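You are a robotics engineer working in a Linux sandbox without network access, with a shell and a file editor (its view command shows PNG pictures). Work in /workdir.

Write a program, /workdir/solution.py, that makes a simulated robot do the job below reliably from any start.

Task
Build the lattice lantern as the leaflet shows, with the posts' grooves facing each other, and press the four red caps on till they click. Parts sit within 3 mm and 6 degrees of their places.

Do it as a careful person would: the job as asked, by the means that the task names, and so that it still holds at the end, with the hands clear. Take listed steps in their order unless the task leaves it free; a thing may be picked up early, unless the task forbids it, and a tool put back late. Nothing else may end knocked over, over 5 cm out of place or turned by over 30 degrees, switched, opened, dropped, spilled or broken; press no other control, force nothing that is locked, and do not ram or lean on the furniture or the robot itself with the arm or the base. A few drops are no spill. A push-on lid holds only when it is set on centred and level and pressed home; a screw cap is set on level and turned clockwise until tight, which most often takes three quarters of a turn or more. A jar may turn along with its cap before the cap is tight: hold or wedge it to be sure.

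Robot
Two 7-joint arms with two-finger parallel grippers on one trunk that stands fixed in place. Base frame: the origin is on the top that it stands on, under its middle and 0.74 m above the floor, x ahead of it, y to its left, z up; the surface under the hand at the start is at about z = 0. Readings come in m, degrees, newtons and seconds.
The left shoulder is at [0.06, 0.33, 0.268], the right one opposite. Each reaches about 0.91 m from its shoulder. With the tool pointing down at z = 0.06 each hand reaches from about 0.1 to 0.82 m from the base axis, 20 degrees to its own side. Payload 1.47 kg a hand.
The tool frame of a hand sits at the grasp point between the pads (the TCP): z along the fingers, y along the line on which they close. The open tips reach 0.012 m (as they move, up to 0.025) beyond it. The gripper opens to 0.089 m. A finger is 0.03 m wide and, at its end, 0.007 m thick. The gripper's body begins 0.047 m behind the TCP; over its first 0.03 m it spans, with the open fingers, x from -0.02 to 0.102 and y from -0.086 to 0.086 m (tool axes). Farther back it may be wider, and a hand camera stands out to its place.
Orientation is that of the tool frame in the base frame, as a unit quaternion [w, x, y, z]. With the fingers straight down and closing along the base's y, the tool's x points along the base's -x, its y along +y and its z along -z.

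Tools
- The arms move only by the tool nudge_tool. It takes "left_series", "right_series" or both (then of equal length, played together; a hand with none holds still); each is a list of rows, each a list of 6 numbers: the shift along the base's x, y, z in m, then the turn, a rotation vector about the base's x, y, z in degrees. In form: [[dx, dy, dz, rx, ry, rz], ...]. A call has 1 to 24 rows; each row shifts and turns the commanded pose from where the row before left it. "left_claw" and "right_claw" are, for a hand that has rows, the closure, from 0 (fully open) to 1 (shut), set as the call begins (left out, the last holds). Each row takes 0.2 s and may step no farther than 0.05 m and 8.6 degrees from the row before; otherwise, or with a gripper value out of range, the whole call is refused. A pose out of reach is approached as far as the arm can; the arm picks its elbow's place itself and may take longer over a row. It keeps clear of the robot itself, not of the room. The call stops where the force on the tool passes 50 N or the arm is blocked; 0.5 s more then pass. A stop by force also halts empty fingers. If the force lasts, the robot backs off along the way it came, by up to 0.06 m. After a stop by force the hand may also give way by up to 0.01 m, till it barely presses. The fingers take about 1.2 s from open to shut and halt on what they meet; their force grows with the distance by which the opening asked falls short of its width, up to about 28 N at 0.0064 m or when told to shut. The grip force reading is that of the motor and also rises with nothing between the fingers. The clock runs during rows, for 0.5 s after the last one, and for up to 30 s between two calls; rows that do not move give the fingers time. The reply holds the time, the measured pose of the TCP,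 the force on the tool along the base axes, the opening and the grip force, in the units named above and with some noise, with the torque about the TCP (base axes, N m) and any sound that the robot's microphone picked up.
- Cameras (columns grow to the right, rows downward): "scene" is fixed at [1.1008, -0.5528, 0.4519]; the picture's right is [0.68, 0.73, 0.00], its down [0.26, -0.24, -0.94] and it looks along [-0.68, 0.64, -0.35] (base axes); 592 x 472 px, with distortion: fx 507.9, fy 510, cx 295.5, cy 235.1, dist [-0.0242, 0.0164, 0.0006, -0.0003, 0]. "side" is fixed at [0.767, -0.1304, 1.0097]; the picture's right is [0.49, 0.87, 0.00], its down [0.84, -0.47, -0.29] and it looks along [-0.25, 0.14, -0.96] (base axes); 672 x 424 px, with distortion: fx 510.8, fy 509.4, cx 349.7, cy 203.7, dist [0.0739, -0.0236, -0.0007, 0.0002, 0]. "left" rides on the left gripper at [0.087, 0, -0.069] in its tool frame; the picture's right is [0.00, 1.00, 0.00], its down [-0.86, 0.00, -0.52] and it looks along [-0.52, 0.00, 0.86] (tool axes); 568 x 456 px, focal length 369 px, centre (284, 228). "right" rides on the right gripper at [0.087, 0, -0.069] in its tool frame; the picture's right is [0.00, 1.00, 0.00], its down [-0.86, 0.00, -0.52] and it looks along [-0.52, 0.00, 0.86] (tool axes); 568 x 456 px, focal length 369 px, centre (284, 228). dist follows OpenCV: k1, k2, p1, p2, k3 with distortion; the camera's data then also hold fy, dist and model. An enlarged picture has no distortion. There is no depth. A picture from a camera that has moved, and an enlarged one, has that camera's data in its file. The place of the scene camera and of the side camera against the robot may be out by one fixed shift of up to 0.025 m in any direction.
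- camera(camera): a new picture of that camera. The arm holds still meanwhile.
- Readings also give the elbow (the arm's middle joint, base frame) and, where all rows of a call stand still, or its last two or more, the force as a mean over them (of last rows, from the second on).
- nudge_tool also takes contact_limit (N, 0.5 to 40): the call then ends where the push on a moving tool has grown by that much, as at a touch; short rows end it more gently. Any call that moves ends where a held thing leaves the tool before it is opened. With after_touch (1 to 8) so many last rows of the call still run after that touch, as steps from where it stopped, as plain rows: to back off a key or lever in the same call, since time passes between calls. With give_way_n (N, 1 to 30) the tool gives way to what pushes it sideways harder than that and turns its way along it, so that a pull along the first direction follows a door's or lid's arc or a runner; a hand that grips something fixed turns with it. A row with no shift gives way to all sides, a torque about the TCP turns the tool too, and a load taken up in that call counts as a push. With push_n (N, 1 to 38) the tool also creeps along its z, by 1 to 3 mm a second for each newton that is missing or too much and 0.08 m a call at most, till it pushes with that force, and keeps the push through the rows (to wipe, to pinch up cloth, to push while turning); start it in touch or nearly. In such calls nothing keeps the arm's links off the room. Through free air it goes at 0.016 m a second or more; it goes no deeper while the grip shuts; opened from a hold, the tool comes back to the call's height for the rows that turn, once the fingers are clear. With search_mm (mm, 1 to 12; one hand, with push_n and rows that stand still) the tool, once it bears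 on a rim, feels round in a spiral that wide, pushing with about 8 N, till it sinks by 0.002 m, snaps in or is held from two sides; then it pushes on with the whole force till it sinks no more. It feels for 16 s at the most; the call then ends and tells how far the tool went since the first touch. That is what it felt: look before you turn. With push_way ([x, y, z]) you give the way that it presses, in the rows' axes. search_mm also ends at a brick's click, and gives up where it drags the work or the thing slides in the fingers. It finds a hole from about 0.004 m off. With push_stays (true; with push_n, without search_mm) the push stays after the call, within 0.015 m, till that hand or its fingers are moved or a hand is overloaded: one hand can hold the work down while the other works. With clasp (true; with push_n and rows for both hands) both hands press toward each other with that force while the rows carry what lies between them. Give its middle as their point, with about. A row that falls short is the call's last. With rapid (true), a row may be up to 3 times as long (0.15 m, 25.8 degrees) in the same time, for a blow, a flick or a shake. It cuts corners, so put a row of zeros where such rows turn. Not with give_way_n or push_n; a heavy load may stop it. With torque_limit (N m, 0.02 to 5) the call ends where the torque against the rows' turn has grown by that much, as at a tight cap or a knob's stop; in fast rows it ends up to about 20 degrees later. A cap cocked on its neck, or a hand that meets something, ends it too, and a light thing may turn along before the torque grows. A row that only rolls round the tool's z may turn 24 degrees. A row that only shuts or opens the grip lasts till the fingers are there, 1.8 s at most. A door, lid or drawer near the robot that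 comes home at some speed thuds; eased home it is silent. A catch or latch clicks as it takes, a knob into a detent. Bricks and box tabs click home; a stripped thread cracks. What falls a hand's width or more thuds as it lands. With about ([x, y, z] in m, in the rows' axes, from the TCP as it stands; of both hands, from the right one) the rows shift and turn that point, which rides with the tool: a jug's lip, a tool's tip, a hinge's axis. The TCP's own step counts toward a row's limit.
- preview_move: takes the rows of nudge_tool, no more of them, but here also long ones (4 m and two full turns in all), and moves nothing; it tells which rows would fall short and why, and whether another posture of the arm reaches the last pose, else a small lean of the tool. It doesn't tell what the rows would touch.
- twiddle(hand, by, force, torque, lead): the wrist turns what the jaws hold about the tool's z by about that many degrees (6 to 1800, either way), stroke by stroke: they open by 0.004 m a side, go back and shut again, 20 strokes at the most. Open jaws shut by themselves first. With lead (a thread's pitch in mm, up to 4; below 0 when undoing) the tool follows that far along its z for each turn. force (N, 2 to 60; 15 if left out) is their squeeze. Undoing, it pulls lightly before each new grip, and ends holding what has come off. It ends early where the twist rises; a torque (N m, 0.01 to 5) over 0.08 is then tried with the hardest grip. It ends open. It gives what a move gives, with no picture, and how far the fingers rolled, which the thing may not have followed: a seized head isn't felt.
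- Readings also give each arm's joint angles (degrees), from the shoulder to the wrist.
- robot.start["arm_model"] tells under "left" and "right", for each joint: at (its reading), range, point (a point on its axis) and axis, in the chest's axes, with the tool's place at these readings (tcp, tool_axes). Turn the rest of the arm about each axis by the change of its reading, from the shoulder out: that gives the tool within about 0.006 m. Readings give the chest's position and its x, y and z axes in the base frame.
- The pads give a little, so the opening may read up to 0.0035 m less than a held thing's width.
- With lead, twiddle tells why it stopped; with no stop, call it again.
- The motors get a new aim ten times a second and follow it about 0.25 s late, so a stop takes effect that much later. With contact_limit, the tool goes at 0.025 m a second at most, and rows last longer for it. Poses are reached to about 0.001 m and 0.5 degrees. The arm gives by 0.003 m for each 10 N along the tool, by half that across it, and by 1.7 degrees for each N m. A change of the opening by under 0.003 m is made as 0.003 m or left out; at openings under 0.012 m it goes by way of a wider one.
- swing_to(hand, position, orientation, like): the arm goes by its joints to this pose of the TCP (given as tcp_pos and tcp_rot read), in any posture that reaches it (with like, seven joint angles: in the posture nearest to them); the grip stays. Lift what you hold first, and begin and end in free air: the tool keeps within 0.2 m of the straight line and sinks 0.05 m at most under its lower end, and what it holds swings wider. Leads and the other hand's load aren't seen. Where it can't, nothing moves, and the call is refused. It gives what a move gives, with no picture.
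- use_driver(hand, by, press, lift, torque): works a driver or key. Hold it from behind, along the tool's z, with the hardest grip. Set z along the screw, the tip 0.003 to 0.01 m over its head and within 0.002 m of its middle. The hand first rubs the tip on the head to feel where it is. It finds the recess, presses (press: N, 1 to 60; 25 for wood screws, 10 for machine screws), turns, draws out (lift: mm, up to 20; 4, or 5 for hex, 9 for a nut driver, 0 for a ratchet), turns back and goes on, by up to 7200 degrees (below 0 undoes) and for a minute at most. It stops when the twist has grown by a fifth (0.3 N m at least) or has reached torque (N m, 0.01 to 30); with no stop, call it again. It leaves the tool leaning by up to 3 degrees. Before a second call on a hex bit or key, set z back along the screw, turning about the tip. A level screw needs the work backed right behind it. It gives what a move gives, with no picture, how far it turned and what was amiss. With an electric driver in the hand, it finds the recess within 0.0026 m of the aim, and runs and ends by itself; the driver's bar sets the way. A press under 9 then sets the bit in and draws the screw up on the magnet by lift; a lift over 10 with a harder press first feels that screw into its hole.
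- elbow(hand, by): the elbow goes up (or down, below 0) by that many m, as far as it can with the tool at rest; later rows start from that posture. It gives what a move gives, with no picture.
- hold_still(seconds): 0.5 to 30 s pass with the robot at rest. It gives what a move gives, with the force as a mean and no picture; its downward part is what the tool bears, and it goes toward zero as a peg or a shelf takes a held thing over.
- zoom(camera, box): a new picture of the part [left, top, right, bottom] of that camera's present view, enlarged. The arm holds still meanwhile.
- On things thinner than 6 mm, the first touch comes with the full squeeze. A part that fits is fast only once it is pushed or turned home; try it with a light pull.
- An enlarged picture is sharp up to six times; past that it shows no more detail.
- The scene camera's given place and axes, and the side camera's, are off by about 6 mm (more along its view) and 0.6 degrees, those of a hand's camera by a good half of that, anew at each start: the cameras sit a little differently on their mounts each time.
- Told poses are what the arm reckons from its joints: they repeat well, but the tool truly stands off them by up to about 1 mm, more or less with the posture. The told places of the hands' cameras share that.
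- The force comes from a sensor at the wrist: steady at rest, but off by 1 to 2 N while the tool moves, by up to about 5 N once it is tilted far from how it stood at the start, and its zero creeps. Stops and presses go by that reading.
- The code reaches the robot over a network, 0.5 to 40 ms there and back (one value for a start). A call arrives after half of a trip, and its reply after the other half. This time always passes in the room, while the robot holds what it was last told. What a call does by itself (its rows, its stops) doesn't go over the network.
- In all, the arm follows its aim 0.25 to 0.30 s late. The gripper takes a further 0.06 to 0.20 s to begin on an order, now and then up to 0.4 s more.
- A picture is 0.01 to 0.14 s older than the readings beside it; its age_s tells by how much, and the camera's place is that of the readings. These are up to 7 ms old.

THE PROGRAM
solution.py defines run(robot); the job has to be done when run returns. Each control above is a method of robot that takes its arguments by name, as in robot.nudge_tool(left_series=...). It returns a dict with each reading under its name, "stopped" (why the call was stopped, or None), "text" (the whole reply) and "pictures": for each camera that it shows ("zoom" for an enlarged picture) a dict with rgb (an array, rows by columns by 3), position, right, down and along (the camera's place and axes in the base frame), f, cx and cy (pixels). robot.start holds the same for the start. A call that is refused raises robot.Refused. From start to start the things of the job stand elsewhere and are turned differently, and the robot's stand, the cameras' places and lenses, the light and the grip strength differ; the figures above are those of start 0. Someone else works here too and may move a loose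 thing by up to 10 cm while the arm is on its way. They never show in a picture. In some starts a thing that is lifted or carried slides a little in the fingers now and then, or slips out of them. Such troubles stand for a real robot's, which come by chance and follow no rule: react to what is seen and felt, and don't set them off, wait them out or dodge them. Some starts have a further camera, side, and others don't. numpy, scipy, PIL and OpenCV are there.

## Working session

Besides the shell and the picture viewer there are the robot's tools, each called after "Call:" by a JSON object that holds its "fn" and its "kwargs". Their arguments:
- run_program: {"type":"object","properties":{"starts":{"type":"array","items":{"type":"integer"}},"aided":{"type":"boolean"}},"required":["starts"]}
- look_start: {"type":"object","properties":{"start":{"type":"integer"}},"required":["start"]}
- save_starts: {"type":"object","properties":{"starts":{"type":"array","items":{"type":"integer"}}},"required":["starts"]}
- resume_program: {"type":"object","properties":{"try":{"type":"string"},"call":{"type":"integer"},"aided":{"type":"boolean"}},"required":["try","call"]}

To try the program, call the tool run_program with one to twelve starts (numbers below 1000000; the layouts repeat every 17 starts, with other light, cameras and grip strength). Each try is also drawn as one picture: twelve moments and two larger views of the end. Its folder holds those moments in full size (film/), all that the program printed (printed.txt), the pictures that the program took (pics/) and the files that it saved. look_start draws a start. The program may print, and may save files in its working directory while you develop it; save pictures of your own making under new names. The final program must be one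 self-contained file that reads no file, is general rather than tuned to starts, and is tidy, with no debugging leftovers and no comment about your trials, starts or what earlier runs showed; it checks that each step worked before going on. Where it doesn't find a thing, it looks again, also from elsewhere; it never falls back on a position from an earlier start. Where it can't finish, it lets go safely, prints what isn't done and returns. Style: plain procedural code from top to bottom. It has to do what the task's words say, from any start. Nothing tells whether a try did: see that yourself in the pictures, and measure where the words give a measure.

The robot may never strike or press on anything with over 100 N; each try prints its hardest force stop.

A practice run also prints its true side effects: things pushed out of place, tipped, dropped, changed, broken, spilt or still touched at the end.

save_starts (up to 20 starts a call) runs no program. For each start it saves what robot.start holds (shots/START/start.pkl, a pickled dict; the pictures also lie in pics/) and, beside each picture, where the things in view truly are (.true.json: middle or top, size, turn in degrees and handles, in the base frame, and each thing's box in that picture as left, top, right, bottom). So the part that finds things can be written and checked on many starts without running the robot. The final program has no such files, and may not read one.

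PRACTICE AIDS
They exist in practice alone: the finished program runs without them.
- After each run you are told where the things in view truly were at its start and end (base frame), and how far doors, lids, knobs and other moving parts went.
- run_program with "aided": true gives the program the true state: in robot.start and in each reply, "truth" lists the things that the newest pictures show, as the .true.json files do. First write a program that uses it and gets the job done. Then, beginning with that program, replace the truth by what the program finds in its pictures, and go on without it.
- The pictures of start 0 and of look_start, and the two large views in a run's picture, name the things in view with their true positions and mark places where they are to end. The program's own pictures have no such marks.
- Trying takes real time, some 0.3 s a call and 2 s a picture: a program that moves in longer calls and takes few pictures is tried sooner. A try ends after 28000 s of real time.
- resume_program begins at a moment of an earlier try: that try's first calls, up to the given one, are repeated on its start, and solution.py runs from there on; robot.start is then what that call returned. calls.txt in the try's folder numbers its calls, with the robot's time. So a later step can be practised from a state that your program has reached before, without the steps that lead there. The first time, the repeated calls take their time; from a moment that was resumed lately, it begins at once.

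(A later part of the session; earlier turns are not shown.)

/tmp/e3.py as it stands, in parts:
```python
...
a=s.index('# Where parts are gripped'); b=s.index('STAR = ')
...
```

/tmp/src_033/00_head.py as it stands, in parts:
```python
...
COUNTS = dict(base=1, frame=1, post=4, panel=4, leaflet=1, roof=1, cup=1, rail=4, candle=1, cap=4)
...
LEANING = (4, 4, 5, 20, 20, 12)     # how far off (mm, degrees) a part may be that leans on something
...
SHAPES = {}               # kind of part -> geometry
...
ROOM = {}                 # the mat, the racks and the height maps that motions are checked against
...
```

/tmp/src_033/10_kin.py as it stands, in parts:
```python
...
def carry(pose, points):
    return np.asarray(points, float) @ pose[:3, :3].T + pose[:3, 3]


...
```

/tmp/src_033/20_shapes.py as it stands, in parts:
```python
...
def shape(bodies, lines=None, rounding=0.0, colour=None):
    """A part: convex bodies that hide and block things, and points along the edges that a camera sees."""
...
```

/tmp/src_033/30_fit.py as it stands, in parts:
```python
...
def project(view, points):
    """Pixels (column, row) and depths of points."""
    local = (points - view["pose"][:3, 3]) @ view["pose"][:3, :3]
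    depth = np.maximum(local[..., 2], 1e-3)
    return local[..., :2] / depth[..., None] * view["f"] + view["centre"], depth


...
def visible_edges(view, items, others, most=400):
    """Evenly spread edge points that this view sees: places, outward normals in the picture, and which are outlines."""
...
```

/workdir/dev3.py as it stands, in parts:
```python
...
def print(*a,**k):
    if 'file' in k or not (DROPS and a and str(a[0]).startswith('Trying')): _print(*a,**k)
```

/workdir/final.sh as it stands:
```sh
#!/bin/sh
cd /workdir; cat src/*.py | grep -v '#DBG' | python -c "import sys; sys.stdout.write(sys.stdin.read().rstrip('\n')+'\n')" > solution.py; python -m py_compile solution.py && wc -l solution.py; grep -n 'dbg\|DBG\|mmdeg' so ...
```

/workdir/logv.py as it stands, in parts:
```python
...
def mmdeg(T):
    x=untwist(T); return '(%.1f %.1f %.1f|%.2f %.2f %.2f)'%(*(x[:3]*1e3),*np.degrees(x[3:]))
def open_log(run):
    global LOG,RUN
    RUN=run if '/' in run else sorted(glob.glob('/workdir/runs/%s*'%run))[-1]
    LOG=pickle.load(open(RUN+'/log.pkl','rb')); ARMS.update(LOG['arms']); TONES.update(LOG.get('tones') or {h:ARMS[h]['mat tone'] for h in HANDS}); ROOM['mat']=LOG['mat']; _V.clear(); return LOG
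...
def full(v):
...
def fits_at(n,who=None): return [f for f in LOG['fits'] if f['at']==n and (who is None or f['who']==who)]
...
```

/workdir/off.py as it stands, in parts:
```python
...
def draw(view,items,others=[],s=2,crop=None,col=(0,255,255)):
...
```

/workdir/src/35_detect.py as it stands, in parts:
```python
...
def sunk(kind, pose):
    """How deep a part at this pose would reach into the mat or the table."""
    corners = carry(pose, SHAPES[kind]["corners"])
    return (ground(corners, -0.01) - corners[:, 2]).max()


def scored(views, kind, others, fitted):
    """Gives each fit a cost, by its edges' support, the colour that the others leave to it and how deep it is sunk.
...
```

```bash
cd /workdir && cat > /tmp/t36.py <<'E'
exec(open('/workdir/logv.py').read())
L=open_log('033_start123')
for n in (888,960,1137):
    F=[f for f in fits_at(n) if f['who']=='scored_fits']; print(n,len(F))
    views=[full(v) for v in F[0]['views']]; kind=F[0]['items'][0][0]
    fitted=[dict(pose=f['result'][0]@f['items'][0][1],support=f['result'][1],handicap=0 if i==0 else 0.05 if f['spread']!=LEANING else 0.1) for i,f in enumerate(F)]
    for e in scored(views,kind,F[0]['others'],fitted)[:4]: print('  ',kind,mmdeg(e['pose']),round(e['support'],2),round(e['cost'],2),'sunk',round(1000*sunk(kind,e['pose']),1))
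E
python /tmp/t36.py; grep -n "measured rail\|scores rail\|stock rail\|SETBACK" runs/033_start123/dbg.txt | cut -c1-260 | head -60
```

```text
888 10
   rail (630.7 218.9 5.5|67.89 68.16 71.15) 0.72 0.42 sunk 1.3
   rail (630.6 218.9 5.6|67.93 68.26 71.15) 0.73 0.47 sunk 1.2
   rail (641.8 219.1 -8.1|8.38 8.07 90.49) 0.74 0.61 sunk 9.5
   rail (641.8 219.1 -8.1|8.34 8.01 90.50) 0.74 0.66 sunk 9.4
960 7
   rail (630.5 218.7 6.5|67.70 68.30 70.67) 0.73 0.41 sunk 0.0
   rail (630.5 218.7 6.4|67.71 68.30 70.67) 0.73 0.46 sunk 0.0
   rail (641.5 219.0 -6.3|7.60 6.74 90.74) 0.76 0.59 sunk 7.8
   rail (641.4 219.0 -6.3|7.53 6.71 90.73) 0.76 0.63 sunk 7.7
1137 11
   rail (630.5 218.7 6.2|67.88 68.29 70.99) 0.74 0.41 sunk 0.5
   rail (630.5 218.7 6.2|67.93 68.34 70.98) 0.73 0.47 sunk 0.5
   rail (641.6 219.1 -6.6|7.27 6.40 90.81) 0.73 0.63 sunk 8.1
   rail (641.6 219.1 -6.6|7.29 6.29 90.87) 0.73 0.67 sunk 8.1
35:[70 89s]    scores rail [(1.85, 0), (1.84, 0), (1.79, 0), (1.77, 0.05), (1.7, 0), (1.3, 0.05), (1.27, 0.05)]
36:[70 89s] stock rail 4 of 4 (335.9 213.2 13.1|2.02 0.95 53.04) (393.0 180.1 12.6|0.45 1.00 90.05) (441.3 180.2 12.7|0.28 -0.43 89.87) (631.0 219.1 6.2|62.97 62.78 73.81)
47:[86 136s] SETBACK the cup has moved
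52:[95 150s] SETBACK the cup lies otherwise than it seemed
57:[102 162s] SETBACK the cup lies otherwise than it seemed
98:[214 310s] SETBACK the post lies otherwise than it seemed
163:[382 528s] SETBACK the post lies otherwise than it seemed
264:[686 900s]    scores rail [(1.67, 0), (1.66, 0), (1.61, 0.05), (1.04, 0)]
265:[686 900s] measured rail (631.0 219.1 6.2|62.97 62.78 73.81) -> (639.8 219.3 -5.3|11.88 9.93 90.86) 
268:[696 919s]    scores rail [(1.79, 0), (1.75, 0), (1.2, 0.05), (1.13, 0.15)]
269:[696 919s] measured rail (393.0 180.1 12.6|0.45 1.00 90.05) -> (393.7 179.8 11.9|-0.08 -1.48 89.90) 
287:[751 988s]    scores rail [(1.83, 0), (1.8, 0), (1.04, 0.05), (0.94, 0.15)]
288:[751 988s] measured rail (441.3 180.2 12.7|0.28 -0.43 89.87) -> (441.2 180.2 11.7|-0.74 -0.65 89.94) 
306:[807 1060s]    scores rail [(1.75, 0), (1.63, 0), (1.21, 0.05), (1.1, 0.15)]
307:[807 1060s] measured rail (335.9 213.2 13.1|2.02 0.95 53.04) -> (336.5 213.0 11.4|0.95 1.02 53.17) 
324:[852 1112s] SETBACK no rail can be gripped where it lies
326:[879 1146s]    scores rail [(1.78, 0), (1.73, 0), (1.68, 0.05), (1.24, 0)]
327:[879 1146s] stock rail 1 of 1 (640.9 218.9 -7.4|9.03 8.88 90.19)
335:[888 1168s]    scores rail [(1.59, 0), (1.59, 0), (1.58, 0.05), (1.5, 0.1)]
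336:[888 1168s] measured rail (640.9 218.9 -7.4|9.03 8.88 90.19) -> (641.8 219.1 -8.1|8.38 8.07 90.49) 
338:[888 1168s] SETBACK no rail can be gripped where it lies
340:[914 1198s]    scores rail [(1.8, 0), (1.77, 0), (1.72, 0.05), (1.29, 0)]
341:[914 1198s] stock rail 1 of 1 (640.4 219.0 -5.6|7.88 8.85 90.02)
349:[923 1221s]    scores rail [(1.65, 0), (1.61, 0.05), (1.59, 0), (1.5, 0.1)]
350:[923 1221s] measured rail (640.4 219.0 -5.6|7.88 8.85 90.02) -> (639.9 219.0 -5.6|11.51 10.55 90.58) 
352:[923 1221s] SETBACK no rail can be gripped where it lies
354:[951 1256s]    scores rail [(1.8, 0), (1.8, 0.05), (1.79, 0), (1.38, 0)]
355:[951 1256s] stock rail 1 of 1 (640.5 218.8 -6.8|8.73 8.22 90.41)
363:[960 1277s]    scores rail [(1.61, 0), (1.61, 0), (1.59, 0.05), (1.49, 0.15)]
364:[960 1277s] measured rail (640.5 218.8 -6.8|8.73 8.22 90.41) -> (641.4 219.0 -6.3|7.53 6.71 90.73) 
366:[960 1277s] SETBACK no rail can be gripped where it lies
368:[986 1307s]    scores rail [(1.77, 0), (1.7, 0), (1.7, 0.05), (1.27, 0)]
369:[986 1307s] stock rail 1 of 1 (641.1 219.1 -8.1|9.76 7.76 90.81)
377:[995 1329s]    scores rail [(1.63, 0), (1.62, 0), (1.59, 0.05), (1.5, 0.15)]
378:[995 1329s] measured rail (641.1 219.1 -8.1|9.76 7.76 90.81) -> (641.0 219.1 -5.4|7.52 6.40 90.81) 
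380:[995 1329s] SETBACK no rail can be gripped where it lies
382:[1021 1360s]    scores rail [(1.79, 0), (1.78, 0), (1.62, 0.05), (1.38, 0)]
383:[1021 1360s] stock rail 1 of 1 (640.1 219.4 -4.1|8.48 7.44 90.62)
391:[1030 1381s]    scores rail [(1.61, 0), (1.59, 0), (1.59, 0.05), (1.5, 0.1)]
392:[1030 1381s] measured rail (640.1 219.4 -4.1|8.48 7.44 90.62) -> (641.4 218.9 -6.2|7.41 6.67 90.72) 
394:[1030 1381s] SETBACK no rail can be gripped where it lies
396:[1058 1421s]    scores rail [(1.81, 0), (1.8, 0), (1.66, 0.05), (1.23, 0)]
397:[1058 1421s] stock rail 1 of 1 (640.5 218.5 -7.0|8.47 8.13 90.35)
405:[1067 1442s]    scores rail [(1.63, 0), (1.63, 0), (1.59, 0.05), (1.48, 0.15)]
406:[1067 1442s] measured rail (640.5 218.5 -7.0|8.47 8.13 90.35) -> (641.2 219.0 -6.1|7.20 6.38 90.75) 
408:[1067 1442s] SETBACK no rail can be gripped where it lies
410:[1093 1472s]    scores rail [(1.78, 0), (1.73, 0.05), (1.69, 0), (1.26, 0)]
411:[1093 1472s] stock rail 1 of 1 (640.9 219.4 -7.8|9.78 7.55 90.92)
419:[1102 1493s]    scores rail [(1.62, 0), (1.62, 0), (1.6, 0.05), (1.02, 0)]
420:[1102 1493s] measured rail (640.9 219.4 -7.8|9.78 7.55 90.92) -> (642.0 219.2 -7.8|7.99 7.57 90.56) 
422:[1102 1493s] SETBACK no rail can be gripped where it lies
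424:[1128 1525s]    scores rail [(1.78, 0), (1.78, 0), (1.63, 0.05), (1.4, 0)]
425:[1128 1525s] stock rail 1 of 1 (640.6 219.2 -6.0|7.74 8.66 89.90)
433:[1137 1547s]    scores rail [(1.59, 0.05), (1.58, 0), (1.57, 0), (1.48, 0.15)]
434:[1137 1547s] measured rail (640.6 219.2 -6.0|7.74 8.66 89.90) -> (630.5 218.7 6.2|67.88 68.29 70.99) 
439:[1153 1600s]    scores rail [(1.89, 0), (1.84, 0.05), (1.77, 0), (1.15, 0.05)]
440:[1153 1600s] measured rail (642.5 218.7 6.2|67.88 68.29 70.99) -> (639.8 218.4 6.4|67.64 68.19 70.80) 
445:[1169 1646s]    scores rail [(1.86, 0), (1.81, 0.05), (1.67, 0), (1.13, 0.05)]
446:[1169 1646s] measured rail (639.9 238.2 6.4|67.64 68.19 70.80) -> (641.0 235.0 6.5|67.94 67.54 69.77) 
449:[1176 1661s]    scores rail [(1.66, 0)]
```

```bash
cd /workdir && cat > /tmp/t37.py <<'E'
exec(open('/workdir/logv.py').read())
import collections
S=collections.defaultdict(list)
for r in sorted(glob.glob('/workdir/runs/033*')+glob.glob('/workdir/runs/028*')):
    L=open_log(r)
    seen=set()
    for n,(P,A,R) in L['snaps'].items():
        ROOM['mat']=R['mat']
        for p in P:
            if p['kind'] in COUNTS and not any(p is a['held'] for a in A.values()):
                key=p['pose'].tobytes()
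                if key not in seen:
                    seen.add(key); s=sunk(p['kind'],p['pose'])*1e3; S[p['kind']].append(s)
                    if s>4 and not r.endswith('123'): print(r[-12:],n,p['kind'],round(s,1),mmdeg(p['pose']))
for k,v in S.items(): print(k,len(v),np.percentile(v,[50,90,99,100]).round(1))
E
python /tmp/t37.py
```

```text
028_start105 71 rail 4.9 (257.7 318.9 -2.0|3.01 13.84 132.32)
028_start107 71 rail 6.7 (345.6 188.1 6.5|0.48 -1.57 89.05)
028_start107 71 rail 6.5 (443.2 188.0 6.8|0.55 -1.78 89.47)
028_start107 71 rail 5.8 (302.0 40.7 5.1|2.75 -0.30 70.15)
028_start107 71 rail 4.1 (447.3 401.6 8.5|-1.15 -0.35 175.69)
028_start107 222 rail 7.5 (345.3 188.8 5.7|1.09 -1.04 89.33)
028_start107 222 rail 6.6 (300.6 37.6 4.4|2.79 -0.14 70.46)
028_start107 222 rail 6.7 (443.5 187.8 5.6|-1.10 -0.62 89.73)
028_start109 71 rail 6.7 (270.2 49.2 0.7|17.75 6.12 92.29)
028_start109 120 rail 7.5 (269.3 49.1 -0.4|16.81 5.85 92.71)
028_start109 925 rail 6.1 (262.1 109.2 -1.8|7.05 -0.40 94.74)
028_start109 1127 rail 6.5 (253.8 152.2 2.7|14.34 -1.10 110.75)
028_start109 1234 rail 5.7 (253.8 151.8 2.0|12.63 0.16 111.79)
028_start109 1413 rail 7.8 (254.7 152.4 -1.4|3.27 -10.42 112.70)
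028_start115 72 leaflet 5.9 (373.6 242.6 0.4|-1.25 1.44 -16.03)
028_start115 72 rail 4.2 (616.5 109.3 8.2|-0.07 -0.69 83.64)
028_start115 72 rail 4.6 (549.4 405.2 -4.2|2.20 1.77 87.74)
033_start126 71 rail 5.9 (271.7 50.2 1.3|13.37 1.13 93.27)
033_start128 1107 cap 6.4 (565.6 139.8 14.2|88.13 -13.53 135.07)
033_start128 1124 cap 6.4 (565.6 139.8 14.2|88.62 -15.28 136.68)
033_start128 1205 cap 6.4 (565.6 139.8 14.2|88.62 -15.28 136.68)
base 547 [0.3 1.  1.9 2.3]
frame 218 [-143.6    0.6    2.8    3.3]
post 1861 [-7.2 -6.1 -3.9  0.1]
panel 1459 [-25.7 -24.5  -1.4   3.2]
leaflet 24 [-3.1 -1.7  4.8  5.9]
roof 82 [-0.4  0.6  1.1  1.2]
cup 553 [-25.8 -24.9   0.8   1.8]
rail 1139 [-122.6    0.2    7.6   10.3]
candle 528 [-38.  -37.1   0.2   1.3]
cap 772 [-1.4  0.5  1.2  6.4]
```

```bash
cd /workdir && cat story.sh; grep -n "DRAG\|SETBACK\|FETCH cap\|measured cap\|stock cap\|leg\|touched\|LAY" runs/033_start128/dbg.txt | cut -c1-230 | tail -60
```

```text
#!/bin/sh
# short story of each try of a batch
for d in /workdir/runs/$1*; do echo "== ${d##*/}"; grep 'TEST\|SETBACK\|LAY DOWN\|DRAG\|seated\|KNOCKED\|STOPPED\|NEAR\|pressed' $d/dbg.txt | grep -v 'test drop' | sed -e 's/ [0-9]*s\]/]/' -e 's/ seated \([a-z]*\).*/ +\1/' -e 's/SETBACK //' -e 's/the [a-z]* has left the fingers/left/' -e 's/ pressed \([a-z]*\).*/ p/' -e 's/\.[0-9]*\([ |)]\)/\1/g' | cut -c1-${2:-70} | tr '\n' ' '; echo; done
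40:[70 90s] stock cap 4 of 4 (541.6 312.7 23.5|-28.55 89.90 25.86) (529.0 117.9 23.1|43.24 86.72 -40.06) (609.6 117.2 23.4|6.42 93.83 -6.19) (651.5 342.5 1.5|0.19 0.54 -0.08)
238:[641 839s] DRAG right (306.9 7.1 39.5|116.40 116.40 20.53) False [-6.  0.  0.] 4.1084
239:[645 867s] touched [  -0.3    0.7    0.  -173.7 -129.6   51.7]
240:[646 868s] leg [  11.6   -0.4   -0.4  150.1  109.8 -384.8] [0.1, 0.5, 2.4]
244:[656 879s] DRAG left (283.9 -61.9 26.6|-127.28 127.28 0.00) False [ 0. 80.  0.] 3.4016
245:[664 916s] touched [ -0.6  -0.2   0.4  81.  -81.   -0. ]
246:[665 920s] leg [ -0.7 -85.2   0.3 243.1 -81.   -0. ] [0.0, 0.0, 0.2]
274:[747 1022s] SETBACK the rail lies otherwise than it seemed
355:[975 1325s] measured cap (529.0 117.9 23.1|99.57 -49.55 92.55) -> (529.1 118.4 24.1|99.67 -55.61 95.53) 
358:[983 1364s] measured cap (651.5 342.5 1.5|0.19 0.54 0.00) -> (651.4 343.1 2.4|1.37 1.97 1.38) 
360:[983 1364s] DRAG left (547.8 115.4 54.6|149.04 -73.73 -9.71) True [32.  0.  0.] 6.5869
361:[987 1404s] touched [ -0.3   0.3  -0.3   5.8 -12.1  71.7]
362:[988 1407s] leg [-32.    0.   13.1  36.1  83.  -94. ] [0.3, 0.2, -0.3]
364:[998 1419s] measured cap (561.1 118.4 24.1|100.75 -49.84 91.94) -> (535.3 120.6 24.6|50.09 84.07 -39.43) 
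366:[998 1419s] FETCH cap left seat 0 cost 11.9021 hold (-12.1 -0.0 24.7|-168.77 45.22 -22.22) open 0.0444
368:[1006 1458s] measured cap (651.4 343.1 2.4|1.35 1.99 0.02) -> (651.3 343.3 1.7|0.73 2.88 -2.35) 
387:[1060 1529s] DRAG left (549.0 80.8 41.9|-178.46 0.00 23.49) False [ 0. 60.  0.] 7.059
388:[1064 1568s] touched [  -0.1   -0.6   -0.5  128.6 -174.1   98.7]
389:[1065 1570s] leg [  -1.3  -28.3   -1.9  113.6 -174.1  -15. ] [0.6, -0.2, 0.5]
391:[1074 1581s] measured cap (535.3 143.9 24.6|97.65 -52.98 89.20) -> (524.0 134.0 23.7|22.76 93.21 -24.78) 
393:[1074 1581s] DRAG left (542.4 138.4 54.3|159.76 -42.91 -5.65) True [24.  0.  0.] 6.8395
394:[1079 1624s] touched [  -0.8    1.    -0.9  -47.8 -124.2  -15.8]
395:[1080 1626s] leg [-24.7   0.3   7.4  40.5 204.9 -59.2] [0.3, 0.2, 0.0]
397:[1090 1639s] measured cap (548.0 134.0 23.7|115.50 -31.02 105.99) -> (523.0 133.6 20.5|-11.11 90.62 -57.36) 
399:[1090 1639s] DRAG left (502.4 133.2 41.9|119.27 119.27 -15.70) False [42.  0.  0.] 7.068
400:[1094 1678s] touched [  -0.4   -0.8    0.3  -46.3 -321.4   42.3]
401:[1095 1681s] leg [ -47.7    0.8    0.4 -207.1  160.7  -21.2] [0.1, 0.2, -0.3]
403:[1107 1698s] measured cap (565.0 133.6 20.5|107.02 -27.81 114.06) -> (565.6 139.8 14.2|91.87 -30.25 149.13) 
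405:[1107 1698s] FETCH cap left seat 3 cost 14.5451 hold (-18.0 0.0 17.0|0.00 90.00 0.00) open 0.0444
407:[1115 1720s] measured cap (541.6 312.7 23.5|-110.96 -34.44 -104.86) -> (542.3 313.0 24.2|-34.50 88.82 21.14) 
417:[1142 1755s] SETBACK the cap has slid in the fingers
434:[1188 1828s] FETCH cap left seat 2 cost 14.6521 hold (-18.0 0.0 17.0|0.00 90.00 0.00) open 0.0444
436:[1196 1839s] measured cap (609.6 117.2 23.4|127.50 -8.87 118.92) -> (610.9 116.7 24.8|129.01 -10.38 119.78) 
455:[1253 1925s] SETBACK no cap can be gripped where it lies
458:[1280 1954s] stock cap 1 of 1 (563.3 134.0 23.0|-1.40 94.03 0.59)
462:[1280 1954s] FETCH cap left seat None cost 30.4105 hold (2.0 0.0 17.0|0.00 90.00 0.00) open 0.0444
464:[1288 1968s] measured cap (563.3 134.0 23.0|-131.06 -1.42 -122.13) -> (563.6 133.9 23.8|-128.44 5.35 -119.14) 
468:[1298 1980s] LAY DOWN (329.9 -129.0 22.2|100.84 -41.77 100.84) 0.0
472:[1308 2005s] FETCH cap right seat 1 cost 15.4304 hold (-18.0 0.0 17.0|0.00 90.00 0.00) open 0.0444
474:[1317 2018s] measured cap (329.9 -129.0 22.2|100.84 -41.77 100.84) -> (328.5 -129.8 24.7|106.02 -39.74 94.74) 
```

```bash
cd /workdir && cat /tmp/t32.py; timeout 500 python /tmp/t32.py 033 2>&1 | cut -c1-250; grep -n "measured rail" runs/028_start107/dbg.txt | cut -c1-200
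```

```text
exec(open('/workdir/logv.py').read())
import sys
rows=[]; ims=[]
for r in sorted(glob.glob('/workdir/runs/%s*/log.pkl'%(sys.argv[1] if len(sys.argv)>1 else '02[0-8]'))):
    L=open_log(r[:-8]); P=L['snaps'][min(L['snaps'])][0]; lf=[p for p in P if p['kind']=='leaflet'][0]; T=KDTree(carry(lf['pose'],SHAPES['leaflet']['point'])); out=[]
    for hand,mir in (('left',1),('right',-1)):
        ARMS[hand]['balls']=BALLS[:,2:]*[1,mir,1]+ARMS[hand]['point'][0]
        C=[c for c in L['calls'] if hand+'_joint angles' in c[3]]; Q=np.array([c[3][hand+'_joint angles'] for c in C])*ARMS[hand]['sign']
        N=[c[0] for c in C]; Qi=[];Ni=[]
        for a,b,n in zip(Q[:-1],Q[1:],N[1:]):
            k=int(np.abs(b-a).max()/2)+1; Qi+=list(np.linspace(a,b,k+1)[1:]); Ni+=[n]*k
        D=T.query(arm_balls(hand,np.array(Qi)))[0]-BALLS[:,1]; d=D.min(1); i=d.argmin()
        out.append((round(d[i]*1e3),hand[0],'b%d'%D[i].argmin(),Ni[i]))
    fs=sorted(glob.glob(r[:-8]+'/film/*.png')); a,b=[cv2.imread(f,0) for f in (fs[0],fs[-1])]
    sc=L['scene']; v=dict(sc,pose=sc['error']@sc['pose']); px=project(v,carry(lf['pose'],SHAPES['leaflet']['inner']))[0]
    k=a.shape[0]/sc['image'].shape[0]; px=(px-np.array(sc['image'].shape[1::-1])/2)*k+np.array(a.shape[::-1])/2
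    m=np.zeros_like(a); cv2.fillConvexPoly(m,cv2.convexHull(px.astype(np.int32)),1)
    f=cv2.goodFeaturesToTrack(a,150,0.02,5,mask=m)
    g,ok,err=cv2.calcOpticalFlowPyrLK(a,b,f,None,winSize=(15,15)); e=norm((g-f)[:,0],axis=1)[(ok[:,0]>0)&(err[:,0]<np.median(err)+1)]
    rows.append((min(out),r[14:-8],int(r[:-8].split('start')[1])%17,np.median(e).round(2),np.percentile(e,85).round(2),len(e),max(out)))
for x in sorted(rows): print(*x)
(2, 'l', 'b8', 2) 033_start134 15 0.04 0.09 87 (45, 'r', 'b13', 78)
(5, 'r', 'b13', 1652) 033_start123 4 0.03 0.08 86 (20, 'l', 'b10', 1399)
(8, 'l', 'b10', 980) 033_start133 14 0.15 0.19 70 (19, 'r', 'b11', 1184)
(8, 'l', 'b10', 1033) 033_start127 8 0.02 0.09 88 (18, 'r', 'b14', 2)
(8, 'l', 'b11', 1261) 033_start130 11 0.05 0.11 87 (8, 'r', 'b11', 1302)
(9, 'l', 'b8', 2) 033_start131 12 0.03 0.07 97 (85, 'r', 'b40', 902)
(10, 'r', 'b10', 976) 033_start126 7 0.04 0.09 77 (25, 'l', 'b10', 1151)
(12, 'l', 'b10', 985) 033_start128 9 2.36 2.47 78 (25, 'r', 'b11', 1390)
(13, 'l', 'b8', 159) 033_start135 16 0.04 0.15 76 (111, 'r', 'b13', 87)
(13, 'r', 'b11', 1181) 033_start124 5 0.06 0.15 66 (18, 'l', 'b11', 951)
(16, 'l', 'b6', 1061) 033_start132 13 4.24 4.89 26 (49, 'r', 'b40', 1172)
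(20, 'l', 'b10', 808) 033_start121 2 0.05 0.08 67 (28, 'r', 'b10', 1165)
275:[689 925s] measured rail (345.3 188.8 5.7|1.09 -1.04 89.33) -> (348.4 185.9 14.1|-0.12 1.35 89.38) 
278:[700 943s] measured rail (300.6 37.6 4.4|2.79 -0.14 70.46) -> (306.1 38.6 13.2|-1.57 0.93 71.45) 
281:[710 959s] measured rail (443.5 187.8 5.6|-1.10 -0.62 89.73) -> (444.5 184.0 12.1|-2.22 -1.19 89.82) 
285:[717 969s] measured rail (444.5 184.0 12.1|-2.22 -1.19 89.82) -> (445.1 185.9 14.1|-0.73 -1.04 89.55) 
306:[775 1040s] measured rail (306.1 38.6 13.2|-1.57 0.93 71.45) -> (305.8 39.1 13.0|1.69 -1.41 71.50) 
325:[827 1098s] measured rail (348.4 185.9 14.1|-0.12 1.35 89.38) -> (348.1 185.0 12.2|-0.67 -0.82 90.08) 
331:[842 1114s] measured rail (445.8 400.4 10.7|-0.71 0.32 175.68) -> (446.6 399.4 14.1|-0.50 -1.54 175.73) 
350:[896 1178s] measured rail (348.1 185.0 12.2|-0.67 -0.82 90.08) -> (401.0 172.8 13.9|-1.15 -0.64 95.75) 
355:[905 1192s] measured rail (401.0 172.8 13.9|-1.15 -0.64 95.75) -> (401.9 173.3 13.5|-1.02 -0.98 95.33) 
```

```bash
cd /workdir && grep -h "calibrated" runs/028_start107/dbg.txt runs/033*/dbg.txt | cut -c1-150; cat > /tmp/t38.py <<'E'
exec(open('/workdir/logv.py').read())
for r in ('033_start128','033_start132'):
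    L=open_log(r); P=L['snaps'][min(L['snaps'])][0]; lf=[p for p in P if p['kind']=='leaflet'][0]
    fs=sorted(glob.glob(RUN+'/film/*.png')); a=cv2.imread(fs[0],0)
    sc=L['scene']; v=dict(sc,pose=sc['error']@sc['pose']); px=project(v,carry(lf['pose'],SHAPES['leaflet']['inner']))[0]
    k=a.shape[0]/sc['image'].shape[0]; px=(px-np.array(sc['image'].shape[1::-1])/2)*k+np.array(a.shape[::-1])/2
    m=np.zeros_like(a); cv2.fillConvexPoly(m,cv2.convexHull(px.astype(np.int32)),1)
    f=cv2.goodFeaturesToTrack(a,150,0.02,5,mask=m); print(r,mmdeg(lf['pose']))
    for fn in fs:
        b=cv2.imread(fn,0); g,ok,err=cv2.calcOpticalFlowPyrLK(a,b,f,None,winSize=(15,15)); e=(g-f)[:,0][(ok[:,0]>0)&(err[:,0]<np.median(err)+1)]
        print('  ',fn.split('/')[-1],np.median(e,axis=0),len(e))
E
python /tmp/t38.py
```

```text
[50 71s] calibrated right 6 6 0.5938 (-1.9 -0.2 1.4|0.15 -0.15 -0.30) part (410.1 -163.3 12.2|-0.06 -0.05 0.11)
[70 96s] calibrated left 6 6 1.2096 (2.6 -0.3 -4.7|0.02 0.16 0.58) part (425.7 20.3 14.2|0.06 0.00 -0.46)
[50 71s] calibrated right 6 6 0.56 (1.2 3.2 2.3|0.05 0.24 -0.25) part (410.0 -162.7 12.4|0.06 0.03 0.26)
[70 95s] calibrated left 6 6 0.6858 (-1.2 0.1 -2.2|0.27 0.16 0.10) part (424.6 20.0 12.4|-0.03 0.02 0.11)
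[50 65s] calibrated right 6 6 0.5873 (-0.5 2.7 -1.0|0.04 -0.00 0.15) part (406.9 -168.0 12.4|0.01 0.13 0.01)
[70 89s] calibrated left 6 6 0.6641 (-3.5 -1.0 0.6|-0.14 -0.01 -0.36) part (421.6 15.0 11.9|0.01 0.16 -0.08)
[50 69s] calibrated right 6 6 0.4433 (-3.4 2.4 3.8|0.05 -0.24 -0.28) part (410.0 -163.6 11.7|-0.07 0.03 0.01)
[70 94s] calibrated left 6 6 0.4503 (-2.6 -2.8 -3.7|0.27 -0.46 0.06) part (425.3 19.9 12.0|-0.03 -0.04 0.01)
[50 66s] calibrated right 6 6 0.6505 (-0.8 -0.5 0.5|-0.38 -0.17 -0.21) part (410.1 -263.4 13.0|-0.02 -0.06 -0.20)
[70 90s] calibrated left 6 6 0.483 (-1.2 -1.2 6.5|-0.23 -0.23 -0.04) part (425.2 -79.7 11.2|0.08 -0.04 0.11)
[50 69s] calibrated right 6 6 0.5205 (0.9 -0.9 1.2|0.24 0.05 -0.09) part (409.2 -163.5 11.9|0.03 0.18 90.11)
[70 94s] calibrated left 6 6 0.5824 (-3.0 -0.2 4.5|-0.04 0.13 -0.41) part (424.6 19.6 11.7|0.01 0.04 -0.09)
[50 66s] calibrated right 6 6 0.6291 (-1.8 -1.5 -0.9|0.41 0.06 -0.03) part (412.9 -149.9 12.3|0.05 0.09 1.70)
[70 90s] calibrated left 6 6 0.5526 (-0.5 1.0 1.9|0.18 -0.27 0.14) part (424.7 20.7 11.4|0.03 0.07 0.07)
[50 72s] calibrated right 6 6 1.0487 (-0.4 -1.7 -0.4|0.06 0.03 0.26) part (410.4 -162.1 12.6|0.11 -0.10 90.11)
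[70 96s] calibrated left 6 6 0.5577 (2.6 2.6 0.1|0.42 0.22 0.07) part (424.7 20.1 12.7|0.08 0.13 -0.08)
[50 68s] calibrated right 6 6 0.4236 (-5.0 1.7 -7.1|0.05 0.06 -0.01) part (459.8 -12.9 11.8|0.06 0.01 90.06)
[70 93s] calibrated left 6 6 0.6677 (-1.3 0.2 1.2|-0.18 0.09 -0.07) part (475.0 169.8 11.5|0.02 -0.03 0.04)
[50 70s] calibrated right 6 6 0.5831 (-3.3 2.5 1.1|0.17 -0.11 -0.03) part (315.9 -51.7 11.6|-0.03 -0.07 44.97)
[70 94s] calibrated left 6 6 0.4645 (0.2 -0.8 -3.5|0.15 0.10 0.02) part (316.2 -51.7 12.1|-0.04 -0.04 44.92)
[50 70s] calibrated right 6 6 0.4752 (-2.0 2.0 -2.4|0.11 -0.26 0.24) part (410.2 -162.6 12.0|-0.05 -0.05 90.07)
[70 94s] calibrated left 6 6 0.625 (1.6 3.7 6.3|0.14 0.29 0.44) part (424.8 19.6 12.2|-0.05 0.05 89.98)
[50 68s] calibrated right 6 6 0.5486 (2.8 -1.2 3.7|0.03 -0.08 -0.25) part (460.4 -13.5 11.7|-0.03 -0.05 0.05)
[70 94s] calibrated left 6 6 0.9582 (0.5 -3.0 5.0|-0.02 -0.13 -0.37) part (475.0 169.9 11.9|-0.07 -0.05 0.14)
[50 70s] calibrated right 6 6 0.8259 (-2.6 2.2 -1.7|-0.51 0.31 0.02) part (459.0 -17.8 12.0|-0.06 -0.13 90.38)
[70 95s] calibrated left 6 6 0.7846 (-1.3 3.2 9.3|0.08 -0.01 -0.15) part (472.3 165.2 12.9|0.01 -0.03 0.30)
033_start128 (257.2 -15.5 3.0|0.02 -0.56 1.19)
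   00_0s.png [0. 0.] 148
   01_60s.png [0.01 0.  ] 77
   02_129s.png [-0.    0.04] 77
   03_182s.png [0.   0.01] 76
   04_298s.png [0.01 0.02] 85
   05_463s.png [-0.    0.07] 76
   06_714s.png [-0.    0.02] 77
   07_949s.png [-2.27 -0.6 ] 79
   08_1166s.png [-2.26 -0.63] 77
   09_1396s.png [-2.24 -0.63] 78
   10_1763s.png [-2.25 -0.63] 77
   11_2173s.png [-2.27 -0.62] 78
033_start132 (378.0 236.5 14.5|-3.23 -0.84 -15.24)
   00_0s.png [0. 0.] 83
   01_57s.png [ 0.01 -0.  ] 15
   02_93s.png [-0.02  0.12] 12
   03_178s.png [0.01 0.01] 37
   04_261s.png [ 0.01 -0.02] 42
   05_416s.png [-0.03  0.  ] 16
   06_577s.png [ 0.02 -0.02] 21
   07_832s.png [ 0.01 -0.01] 30
   08_974s.png [-0.   -0.05] 22
   09_1208s.png [-3.64 -1.5 ] 26
   10_1418s.png [-3.65 -1.53] 22
   11_1670s.png [-3.7  -0.72] 37
```

```bash
cd /workdir && awk -F'[][ s]+' '$3>=700 && $3<=960' runs/033_start128/dbg.txt | cut -c1-170 | grep -v "feel\|push\|scores\|checkpoint\|host\|scene" | head -50; echo; awk -F'[][ s]+' '$3>=970 && $3<=1215' runs/033_start132/dbg.txt | cut -c1-170 | grep -v "feel\|push\|scores\|checkpoint\|host\|scene" | head -50
```

```text
[540 707s] lantern ('(-0.1 0.3 -1.0|-0.00 0.00 0.05)', 0.92) ('(-0.1 0.3 -1.0|-0.00 0.00 0.04)', 0.92)
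[540 707s] seat panel sights [9.1 8.2 7.4 5.2 4.4 5.6 6.4] moved [ 0.6  0.2 -0. ] -0.2631 base 
[544 710s] hold panel ('(1.2 -0.6 -1.2|-0.09 -0.19 0.40)', 1.83, 0.96) ('(1.2 -0.7 -1.2|-0.13 -0.20 0.47)', 1.71, 0.96) (-0.0 -0.0 -0.0|0.02 -0.01 0.05) 0.9636 
[570 744s] lantern ('(0.0 -0.1 -0.6|-0.00 0.00 0.06)', 0.88) ('(0.0 -0.1 -0.6|-0.00 0.00 0.07)', 0.88)
[571 744s] seated panel [-0.   0.4 -0.1] 0.1513 [(1.63, 0.95, 0), (1.6, 0.95, 0.05), (1.43, 0.95, 0.2)] 
[571 744s] FETCH panel left seat 0 cost 11.207 hold (-22.3 -0.0 83.6|-178.46 0.00 -23.49) open 0.03
[581 758s] measured panel (392.0 326.0 16.5|1.95 1.82 90.15) -> (395.1 325.3 14.7|0.13 -0.24 89.94) 
[586 763s] last look 0.2837 0.9447
[589 768s] gripped 0.006 off [ 0.3 -0.  -0.2  0.1  0.6 -0.1] [0.2, 0.1, 0.1]
[591 770s] DELIVER panel seat 0 rise 0.0 q [-40.  17.   0.  83. -10.  92. 140.]
[604 789s] lantern ('(-0.2 0.2 -0.3|0.01 0.00 0.04)', 0.92) ('(-0.2 0.2 -0.3|0.01 0.00 0.04)', 0.92)
[604 789s] seat panel sights [ 8.1  7.4  7.1  0.   3.5 12.6] moved [-0.  -0.1  0.3] -0.0657 base 
[608 794s] hold panel ('(-1.2 -0.5 5.3|-0.14 1.32 0.39)', 1.79, 0.98) ('(-1.3 -0.6 5.3|-0.19 1.36 0.39)', 1.67, 0.97) (-0.1 -0.1 -0.0|0.04 -0.01 -0.00) 0.936 
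[630 824s] lantern ('(0.4 0.2 -0.5|0.00 0.00 -0.03)', 0.92) ('(0.4 0.2 -0.5|0.00 0.00 -0.04)', 0.91)
[631 824s] seated panel [-0.   0.2 -0.1] 0.2214 [(1.78, 0.95, 0), (1.72, 0.94, 0.05), (1.58, 0.95, 0.2)] 
[641 839s] measured rail (287.0 6.8 -1.0|1.17 1.64 96.46) -> (287.6 7.3 1.9|-0.41 -1.96 96.67) 
[641 839s] DRAG right (306.9 7.1 39.5|116.40 116.40 20.53) False [-6.  0.  0.] 4.1084
[645 867s] touched [  -0.3    0.7    0.  -173.7 -129.6   51.7]
[646 868s] leg [  11.6   -0.4   -0.4  150.1  109.8 -384.8] [0.1, 0.5, 2.4]
[656 879s] measured rail (281.6 7.3 1.9|-0.41 -1.96 96.67) -> (284.0 6.6 0.1|-0.81 -0.83 96.32) 
[656 879s] DRAG left (283.9 -61.9 26.6|-127.28 127.28 0.00) False [ 0. 80.  0.] 3.4016
[664 916s] touched [ -0.6  -0.2   0.4  81.  -81.   -0. ]
[665 920s] leg [ -0.7 -85.2   0.3 243.1 -81.   -0. ] [0.0, 0.0, 0.2]
[676 934s] measured rail (284.0 86.6 0.1|-0.81 -0.83 96.32) -> (281.4 87.7 4.0|0.33 1.05 101.66) 
[676 934s] FETCH rail right seat 1 cost 0.5839 hold (0.0 -0.0 27.9|180.00 -0.00 -0.00) open 0.0368
[686 949s] measured rail (395.5 185.6 11.8|0.52 0.25 90.19) -> (396.1 184.5 11.3|-1.12 -0.52 90.08) 
[691 954s] last look 2.1949 0.956
[694 958s] gripped 0.0132 off [-0.3 -0.1  0.6  0.   0.  -0.1] [-0.2, 0.1, 0.7]

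[781 980s] lantern ('(-0.5 -0.1 -0.5|-0.00 -0.00 -0.02)', 0.95) ('(-0.5 -0.0 -0.5|-0.00 -0.00 -0.01)', 0.95)
[781 980s] seat rail sights [10.3  9.1  8.4  5.3  7.2  8.1  8.9] moved [-0.4 -0.3  0.6] 0.1446 base 
[785 983s] hold rail ('(0.1 0.2 -1.0|-0.83 0.35 -0.15)', 1.74, 0.91) ('(0.1 0.1 -1.0|-1.06 0.39 -0.01)', 1.62, 0.91) (0.0 0.2 -0.1|-0.41 -0.06 -0.18) 0.8602 
[811 1014s] lantern ('(0.4 -0.1 -0.4|0.00 -0.00 -0.10)', 0.9) ('(0.5 -0.1 -0.3|0.00 -0.00 -0.12)', 0.91)
[812 1014s] seated rail [-0.5 -1.1  0.5] 1.259 [(1.85, 0.94, 0), (1.77, 0.91, 0.05), (1.63, 0.92, 0.2)] 
[812 1014s] FETCH rail left seat 0 cost 10.1729 hold (0.0 -0.0 27.9|180.00 -0.00 -0.00) open 0.0368
[819 1021s] measured rail (586.5 170.1 10.5|0.04 -0.36 44.85) -> (586.2 170.0 11.9|-0.19 -1.59 44.82) 
[824 1026s] last look 1.247 0.9658
[827 1031s] gripped 0.0132 off [ 0.3 -0.   0.3  0.2  0.3  0.4] [-0.2, -0.3, 0.7]
[829 1034s] DELIVER rail seat 0 rise 0.0 q [-40.  -1.   0. 116.  -0.  65.   5.]
[840 1044s] lantern ('(-0.2 0.2 -0.4|0.00 -0.00 -0.14)', 0.88) ('(-0.2 0.2 -0.4|0.00 -0.00 -0.14)', 0.87)
[840 1044s] seat rail sights [10.3  9.2  8.2  5.2  7.3  8.1  8.7] moved [-0.3 -0.9  0.1] 0.2883 base 
[844 1048s] hold rail ('(0.2 0.1 -1.1|-0.01 -0.98 -0.03)', 1.72, 0.91) ('(0.2 0.1 -1.1|0.01 -0.97 -0.04)', 1.61, 0.91) (0.0 0.0 -0.0|-0.03 -0.08 -0.03) 0.9041 
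[863 1071s] lantern ('(-0.1 0.1 -0.2|0.00 -0.00 0.07)', 0.84) ('(-0.0 0.1 -0.2|0.00 0.00 0.03)', 0.86)
[864 1071s] seated rail [ 0.3 -1.1  0.2] 1.1639 [(1.66, 0.93, 0), (1.64, 0.96, 0.05), (1.48, 0.95, 0.2)] 
[864 1071s] FETCH frame left seat 0 cost 0.1783 hold (0.0 55.0 25.6|-0.00 -180.00 0.00) open 0.066
[872 1079s] measured frame (316.5 -52.1 12.2|-0.19 -0.13 45.02) -> (316.0 -51.7 12.3|0.05 -0.00 44.92) 
[877 1084s] last look 0.1573 0.9607
[880 1089s] gripped 0.042 off [-0.1  0.4  0.8  0.   0.4  0. ] [-0.1, 0.0, 0.7]
[882 1093s] DELIVER frame seat 0 rise 0.0 q [-35.  10.   0.  99.  -0.  70. 101.]
[893 1104s] lantern ('(0.1 -0.2 -0.1|-0.00 0.00 0.09)', 0.86) ('(0.1 -0.2 -0.1|-0.00 0.00 0.08)', 0.85)
[893 1104s] seat frame sights [14.1 16.1 11.9  8.1  7.4  0.   0. ] moved [-0.4 -0.6  0.3] 0.1024 base 
[897 1107s] hold frame ('(-0.9 0.4 -1.0|0.62 1.36 -0.02)', 1.65, 0.98) ('(-0.9 0.4 -0.9|0.63 1.34 -0.03)', 1.53, 0.98) (-0.0 0.0 0.0|0.01 -0.02 -0.01) 0.9796 
[916 1130s] lantern ('(0.2 -0.3 0.1|0.00 -0.00 0.08)', 0.84) ('(0.2 -0.3 0.1|0.00 -0.00 0.08)', 0.84)
[917 1130s] seated frame [-0.  -0.8  0.1] 0.2136 [(1.73, 0.96, 0), (1.68, 0.96, 0.05), (1.53, 0.96, 0.2)] 
[917 1130s] FETCH cap left seat 2 cost 15.3516 hold (-18.0 0.0 20.0|0.00 90.00 0.00) open 0.0444
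[924 1151s] measured cap (691.0 138.2 22.7|99.22 -48.98 93.26) -> (690.6 137.8 24.4|101.14 -47.49 92.72) 
[929 1156s] last look 1.8666 0.9385
[932 1161s] gripped 0.02 off [-0.2 -0.  -0.5 -0.1 -0.3  0.3] [0.2, -0.3, 1.0]
[934 1164s] DELIVER cap seat 2 rise 0.004 q [  1.  31.   0. 104. -79. 101. 136.]
[946 1182s] lantern ('(-0.3 0.5 -0.1|-0.00 0.00 0.07)', 0.9) ('(0.0 -0.2 -0.5|0.00 -0.00 0.02)', 0.93)
[946 1182s] seat cap sights [4.6 1.7 2.2 3.7 1.7 4.6 5.8] moved [-0.3 -0.5  0.4] -0.3634 base 
[950 1188s] hold cap ('(-0.2 0.1 1.2|-0.03 -2.99 0.06)', 1.7, 0.9) ('(-0.2 0.1 1.2|-0.06 -3.28 0.02)', 1.58, 0.9) (0.0 0.0 0.1|-0.01 -0.27 -0.02) 0.8971 
[968 1210s] lantern ('(0.3 -0.7 -0.5|0.01 0.00 -0.03)', 0.87) ('(0.3 -0.7 -0.5|0.01 0.00 -0.04)', 0.88)
[969 1210s] seated cap [0.5 1.8 2.7] 0.5621 [(1.66, 0.75, 0), (1.61, 0.75, 0.05), (1.48, 0.77, 0.2)] 
```

```bash
cd /workdir && cat > /tmp/t39.py <<'E'
exec(open('/workdir/logv.py').read())
L=open_log('033_start132'); P=L['snaps'][min(L['snaps'])][0]; lf=[p for p in P if p['kind']=='leaflet'][0]
print(mmdeg(L['mat']), mmdeg(lf['pose']))
ims=[]
for v in L['survey']:
    v=full(v); 
    p=visible_edges(v,[('leaflet',lf['pose'])],[])[0]
    if len(p)>60: ims.append(draw(v,[('leaflet',lf['pose'])],s=1))
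print(len(ims))
fs=sorted(glob.glob(RUN+'/film/*.png'))
ims=ims[:4]+[cv2.resize(cv2.imread(f),(568,456)) for f in fs[8:10]]
while len(ims)%3: ims.append(0*ims[0])
cv2.imwrite('v/a.png',np.vstack([np.hstack(ims[i:i+3]) for i in range(0,len(ims),3)]))
E
python /tmp/t39.py; grep -n "leaflet" runs/033_start132/dbg.txt runs/028_start115/dbg.txt| cut -c1-200
```

```text
(485.5 38.3 0.0|0.00 0.00 -45.00) (378.0 236.5 14.5|-3.23 -0.84 -15.24)
4
runs/033_start132/dbg.txt:13:[31 38s]    scores leaflet [(1.26, 0), (0.89, 0), (0.73, 0), (0.67, 0)]
runs/033_start132/dbg.txt:14:[31 38s] stock leaflet 1 of 1 (373.2 240.6 3.6|-0.68 1.17 -16.25)
runs/033_start132/dbg.txt:29:[70 94s]    scores leaflet [(1.46, 0), (1.3, 0), (0.88, 0), (0.66, 0)]
runs/033_start132/dbg.txt:30:[70 94s] stock leaflet 1 of 1 (378.0 236.5 14.5|-3.23 -0.84 -15.24)
runs/028_start115/dbg.txt:13:[31 38s]    scores leaflet [(1.24, 0), (0.79, 0), (0.78, 0), (0.74, 0)]
runs/028_start115/dbg.txt:14:[31 38s] stock leaflet 1 of 1 (373.9 241.4 -0.0|-1.39 0.28 -17.10)
runs/028_start115/dbg.txt:29:[71 100s]    scores leaflet [(1.35, 0), (1.35, 0), (0.81, 0), (0.69, 0)]
runs/028_start115/dbg.txt:30:[71 100s] stock leaflet 1 of 1 (373.6 242.6 0.4|-1.25 1.44 -16.03)
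```

View /workdir/v/a.png

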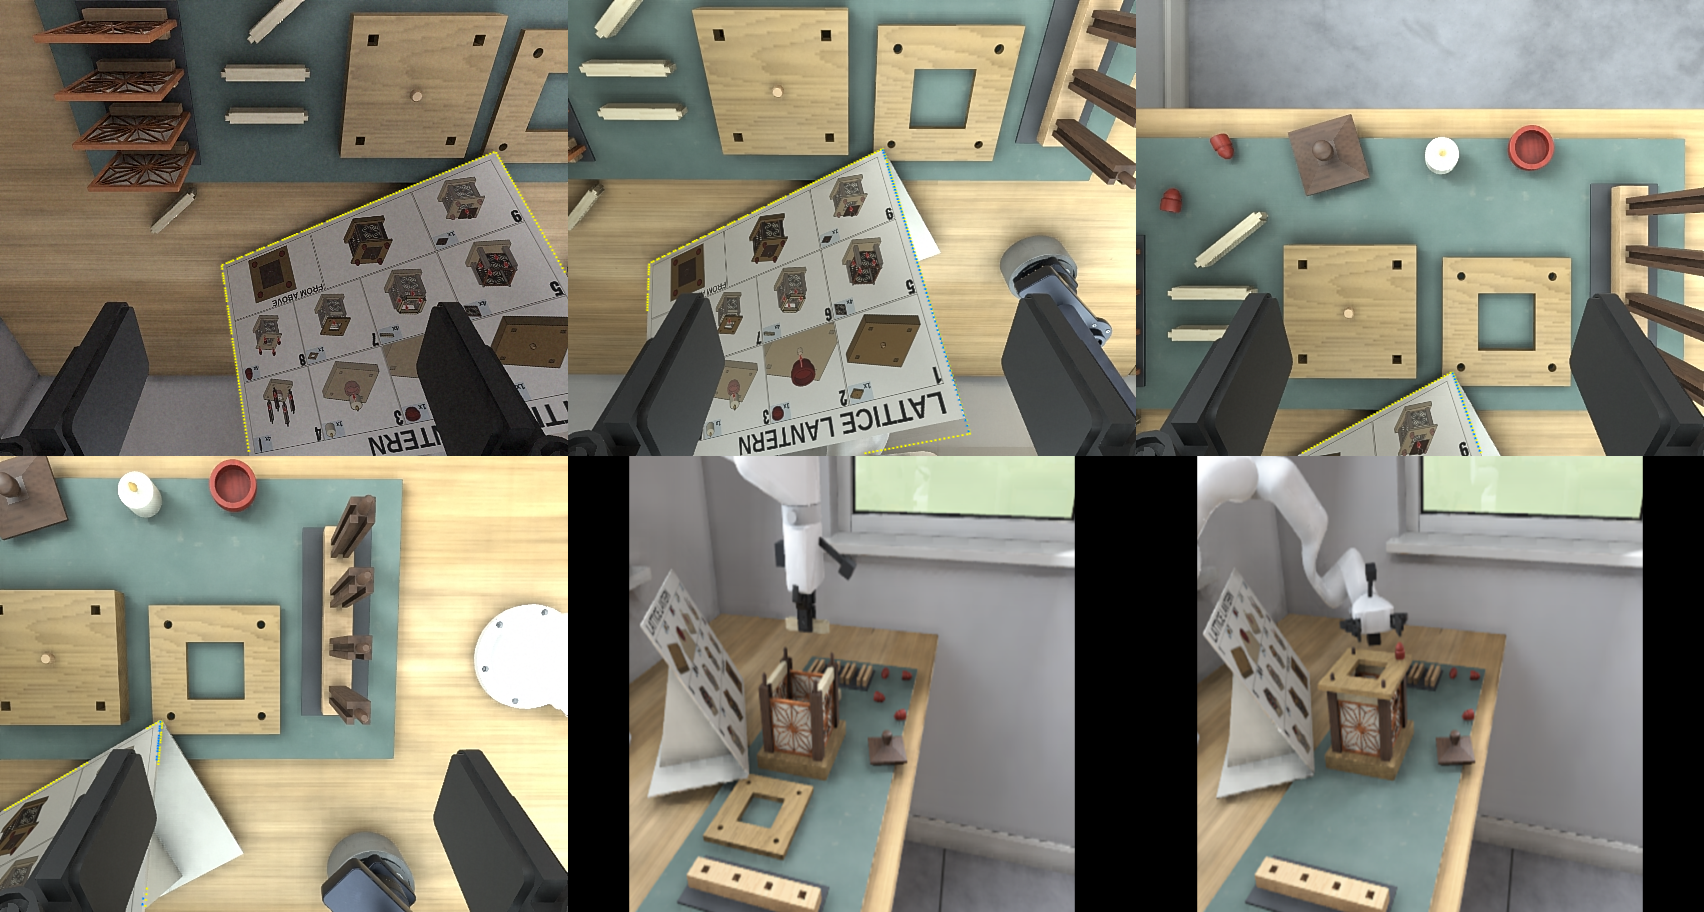

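```bash
cd /workdir && cp solution.py /tmp/solution_dev033.py; ./final.sh; awk 'length>124 {print FILENAME":"FNR": "length": "$0}' src/*.py | grep -v '#DBG'
```

```text
2215 solution.py
7
src/20_shapes.py:92: 132:     wax, flame = lathe((0, 17.8), (1.5, 19), (30, 19), (31.7, 18.4), (32.7, 17.2), (33, 16)), lathe((33, 3.3), (37, 4.5), (49, 0.8))
src/20_shapes.py:108: 131:         cup=shape([bowl, foot], [edges(bowl, [0]), edges(foot, [1]), rim(disc(19.8), 0, 24), rim(disc(5.8), 0, 9, 0)], 0.4, "red"),
src/20_shapes.py:125: 127:     SHAPES["groove"] = shape(SHAPES["post"]["bodies"], [edges(prism(section, 0, 118), [0])[[8, 9, 10, 20, 23]]], 0.4, "walnut")
src/30_fit.py:146: 125:             step = search_step(slopes[some], strength[some], spread * (1, 0.3)[stage], untwist(state) * (1, 0.3)[stage], rng)
src/35_detect.py:123: 131:             row += cv2.mean(likeness(view, SHAPES[kind]["colour"]) * clear, mask)[0] * mask.sum(), np.vdot(mask, clear), mask.sum()
src/35_detect.py:256: 134:     fitted = sorted((entry for entry in fitted if entry["cost"] < limit + 0.2 and possible(kind, entry["pose"], others)), key=cost_of)
src/35_detect.py:279: 128:                 fitted += scored_fits(views, kind, others, [(pose, spread, 0.1) for spread in (SHAPES[kind]["doubt"], LEANING)])
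src/40_room.py:37: 131:     balls = np.r_[arm_balls(idle, joints)[0][:, None] + BALLS[:, 1, None, None] * ball, np.r_[column, mast][:, None] + 0.05 * ball]
src/50_move.py:104: 127:         if all(hand_room(hand, tool(hand) @ twist(untwist(inv(tool(hand)) @ pose) * k / 6)) > 0.7 * ends for k in range(1, 6)):
src/55_look.py:168: 131:             boxes = [(ROOM["mat"] @ shift(z=0.05), (*area[1], 0.05)), (loose("base")[0]["pose"] @ shift(z=0.14), (0.1, 0.1, 0.06))]
src/55_look.py:218: 129:         for board in sorted(loose("base") + loose("frame"), key=lambda part: norm(part["pose"][:3, 3] - ARMS[hand]["point"][0])):
src/60_plan.py:121: 128:     return [dict(way, cost=way["cost"] + cost, joints=joints) for way, cost, joints in zip(ways, costs, drawn) if cost < np.inf]
src/60_plan.py:254: 125:         ways = [way for places in free_places(kind, [pointing(0) @ arm["hold"]]) for pose in places for way in setting(pose)]
src/65_measure.py:24: 127:     return max((pose @ flip @ turn("z", yaw) for flip in flips for yaw in yaws), key=lambda p: np.vdot(p[:3, :3], old[:3, :3]))
src/65_measure.py:55: 128:     choices = [(hand, aimed(hand, middle, 0.2, yaw, pitch)) for hand in HANDS for yaw in range(0, 360, 45) for pitch in (0, 25)]
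src/65_measure.py:151: 133:             change, support, _ = fit(views, [(part["kind"], part["pose"])], standing(part), (1, 1, 0.5, 0.3, 0.3, 2), shift(*anchor))
src/70_steps.py:156: 125:     top = max((carry(turn("z", yaw), rim_point) for yaw in range(0, 360, 90)), key=lambda point: part["pose"][2, :3] @ point)
```

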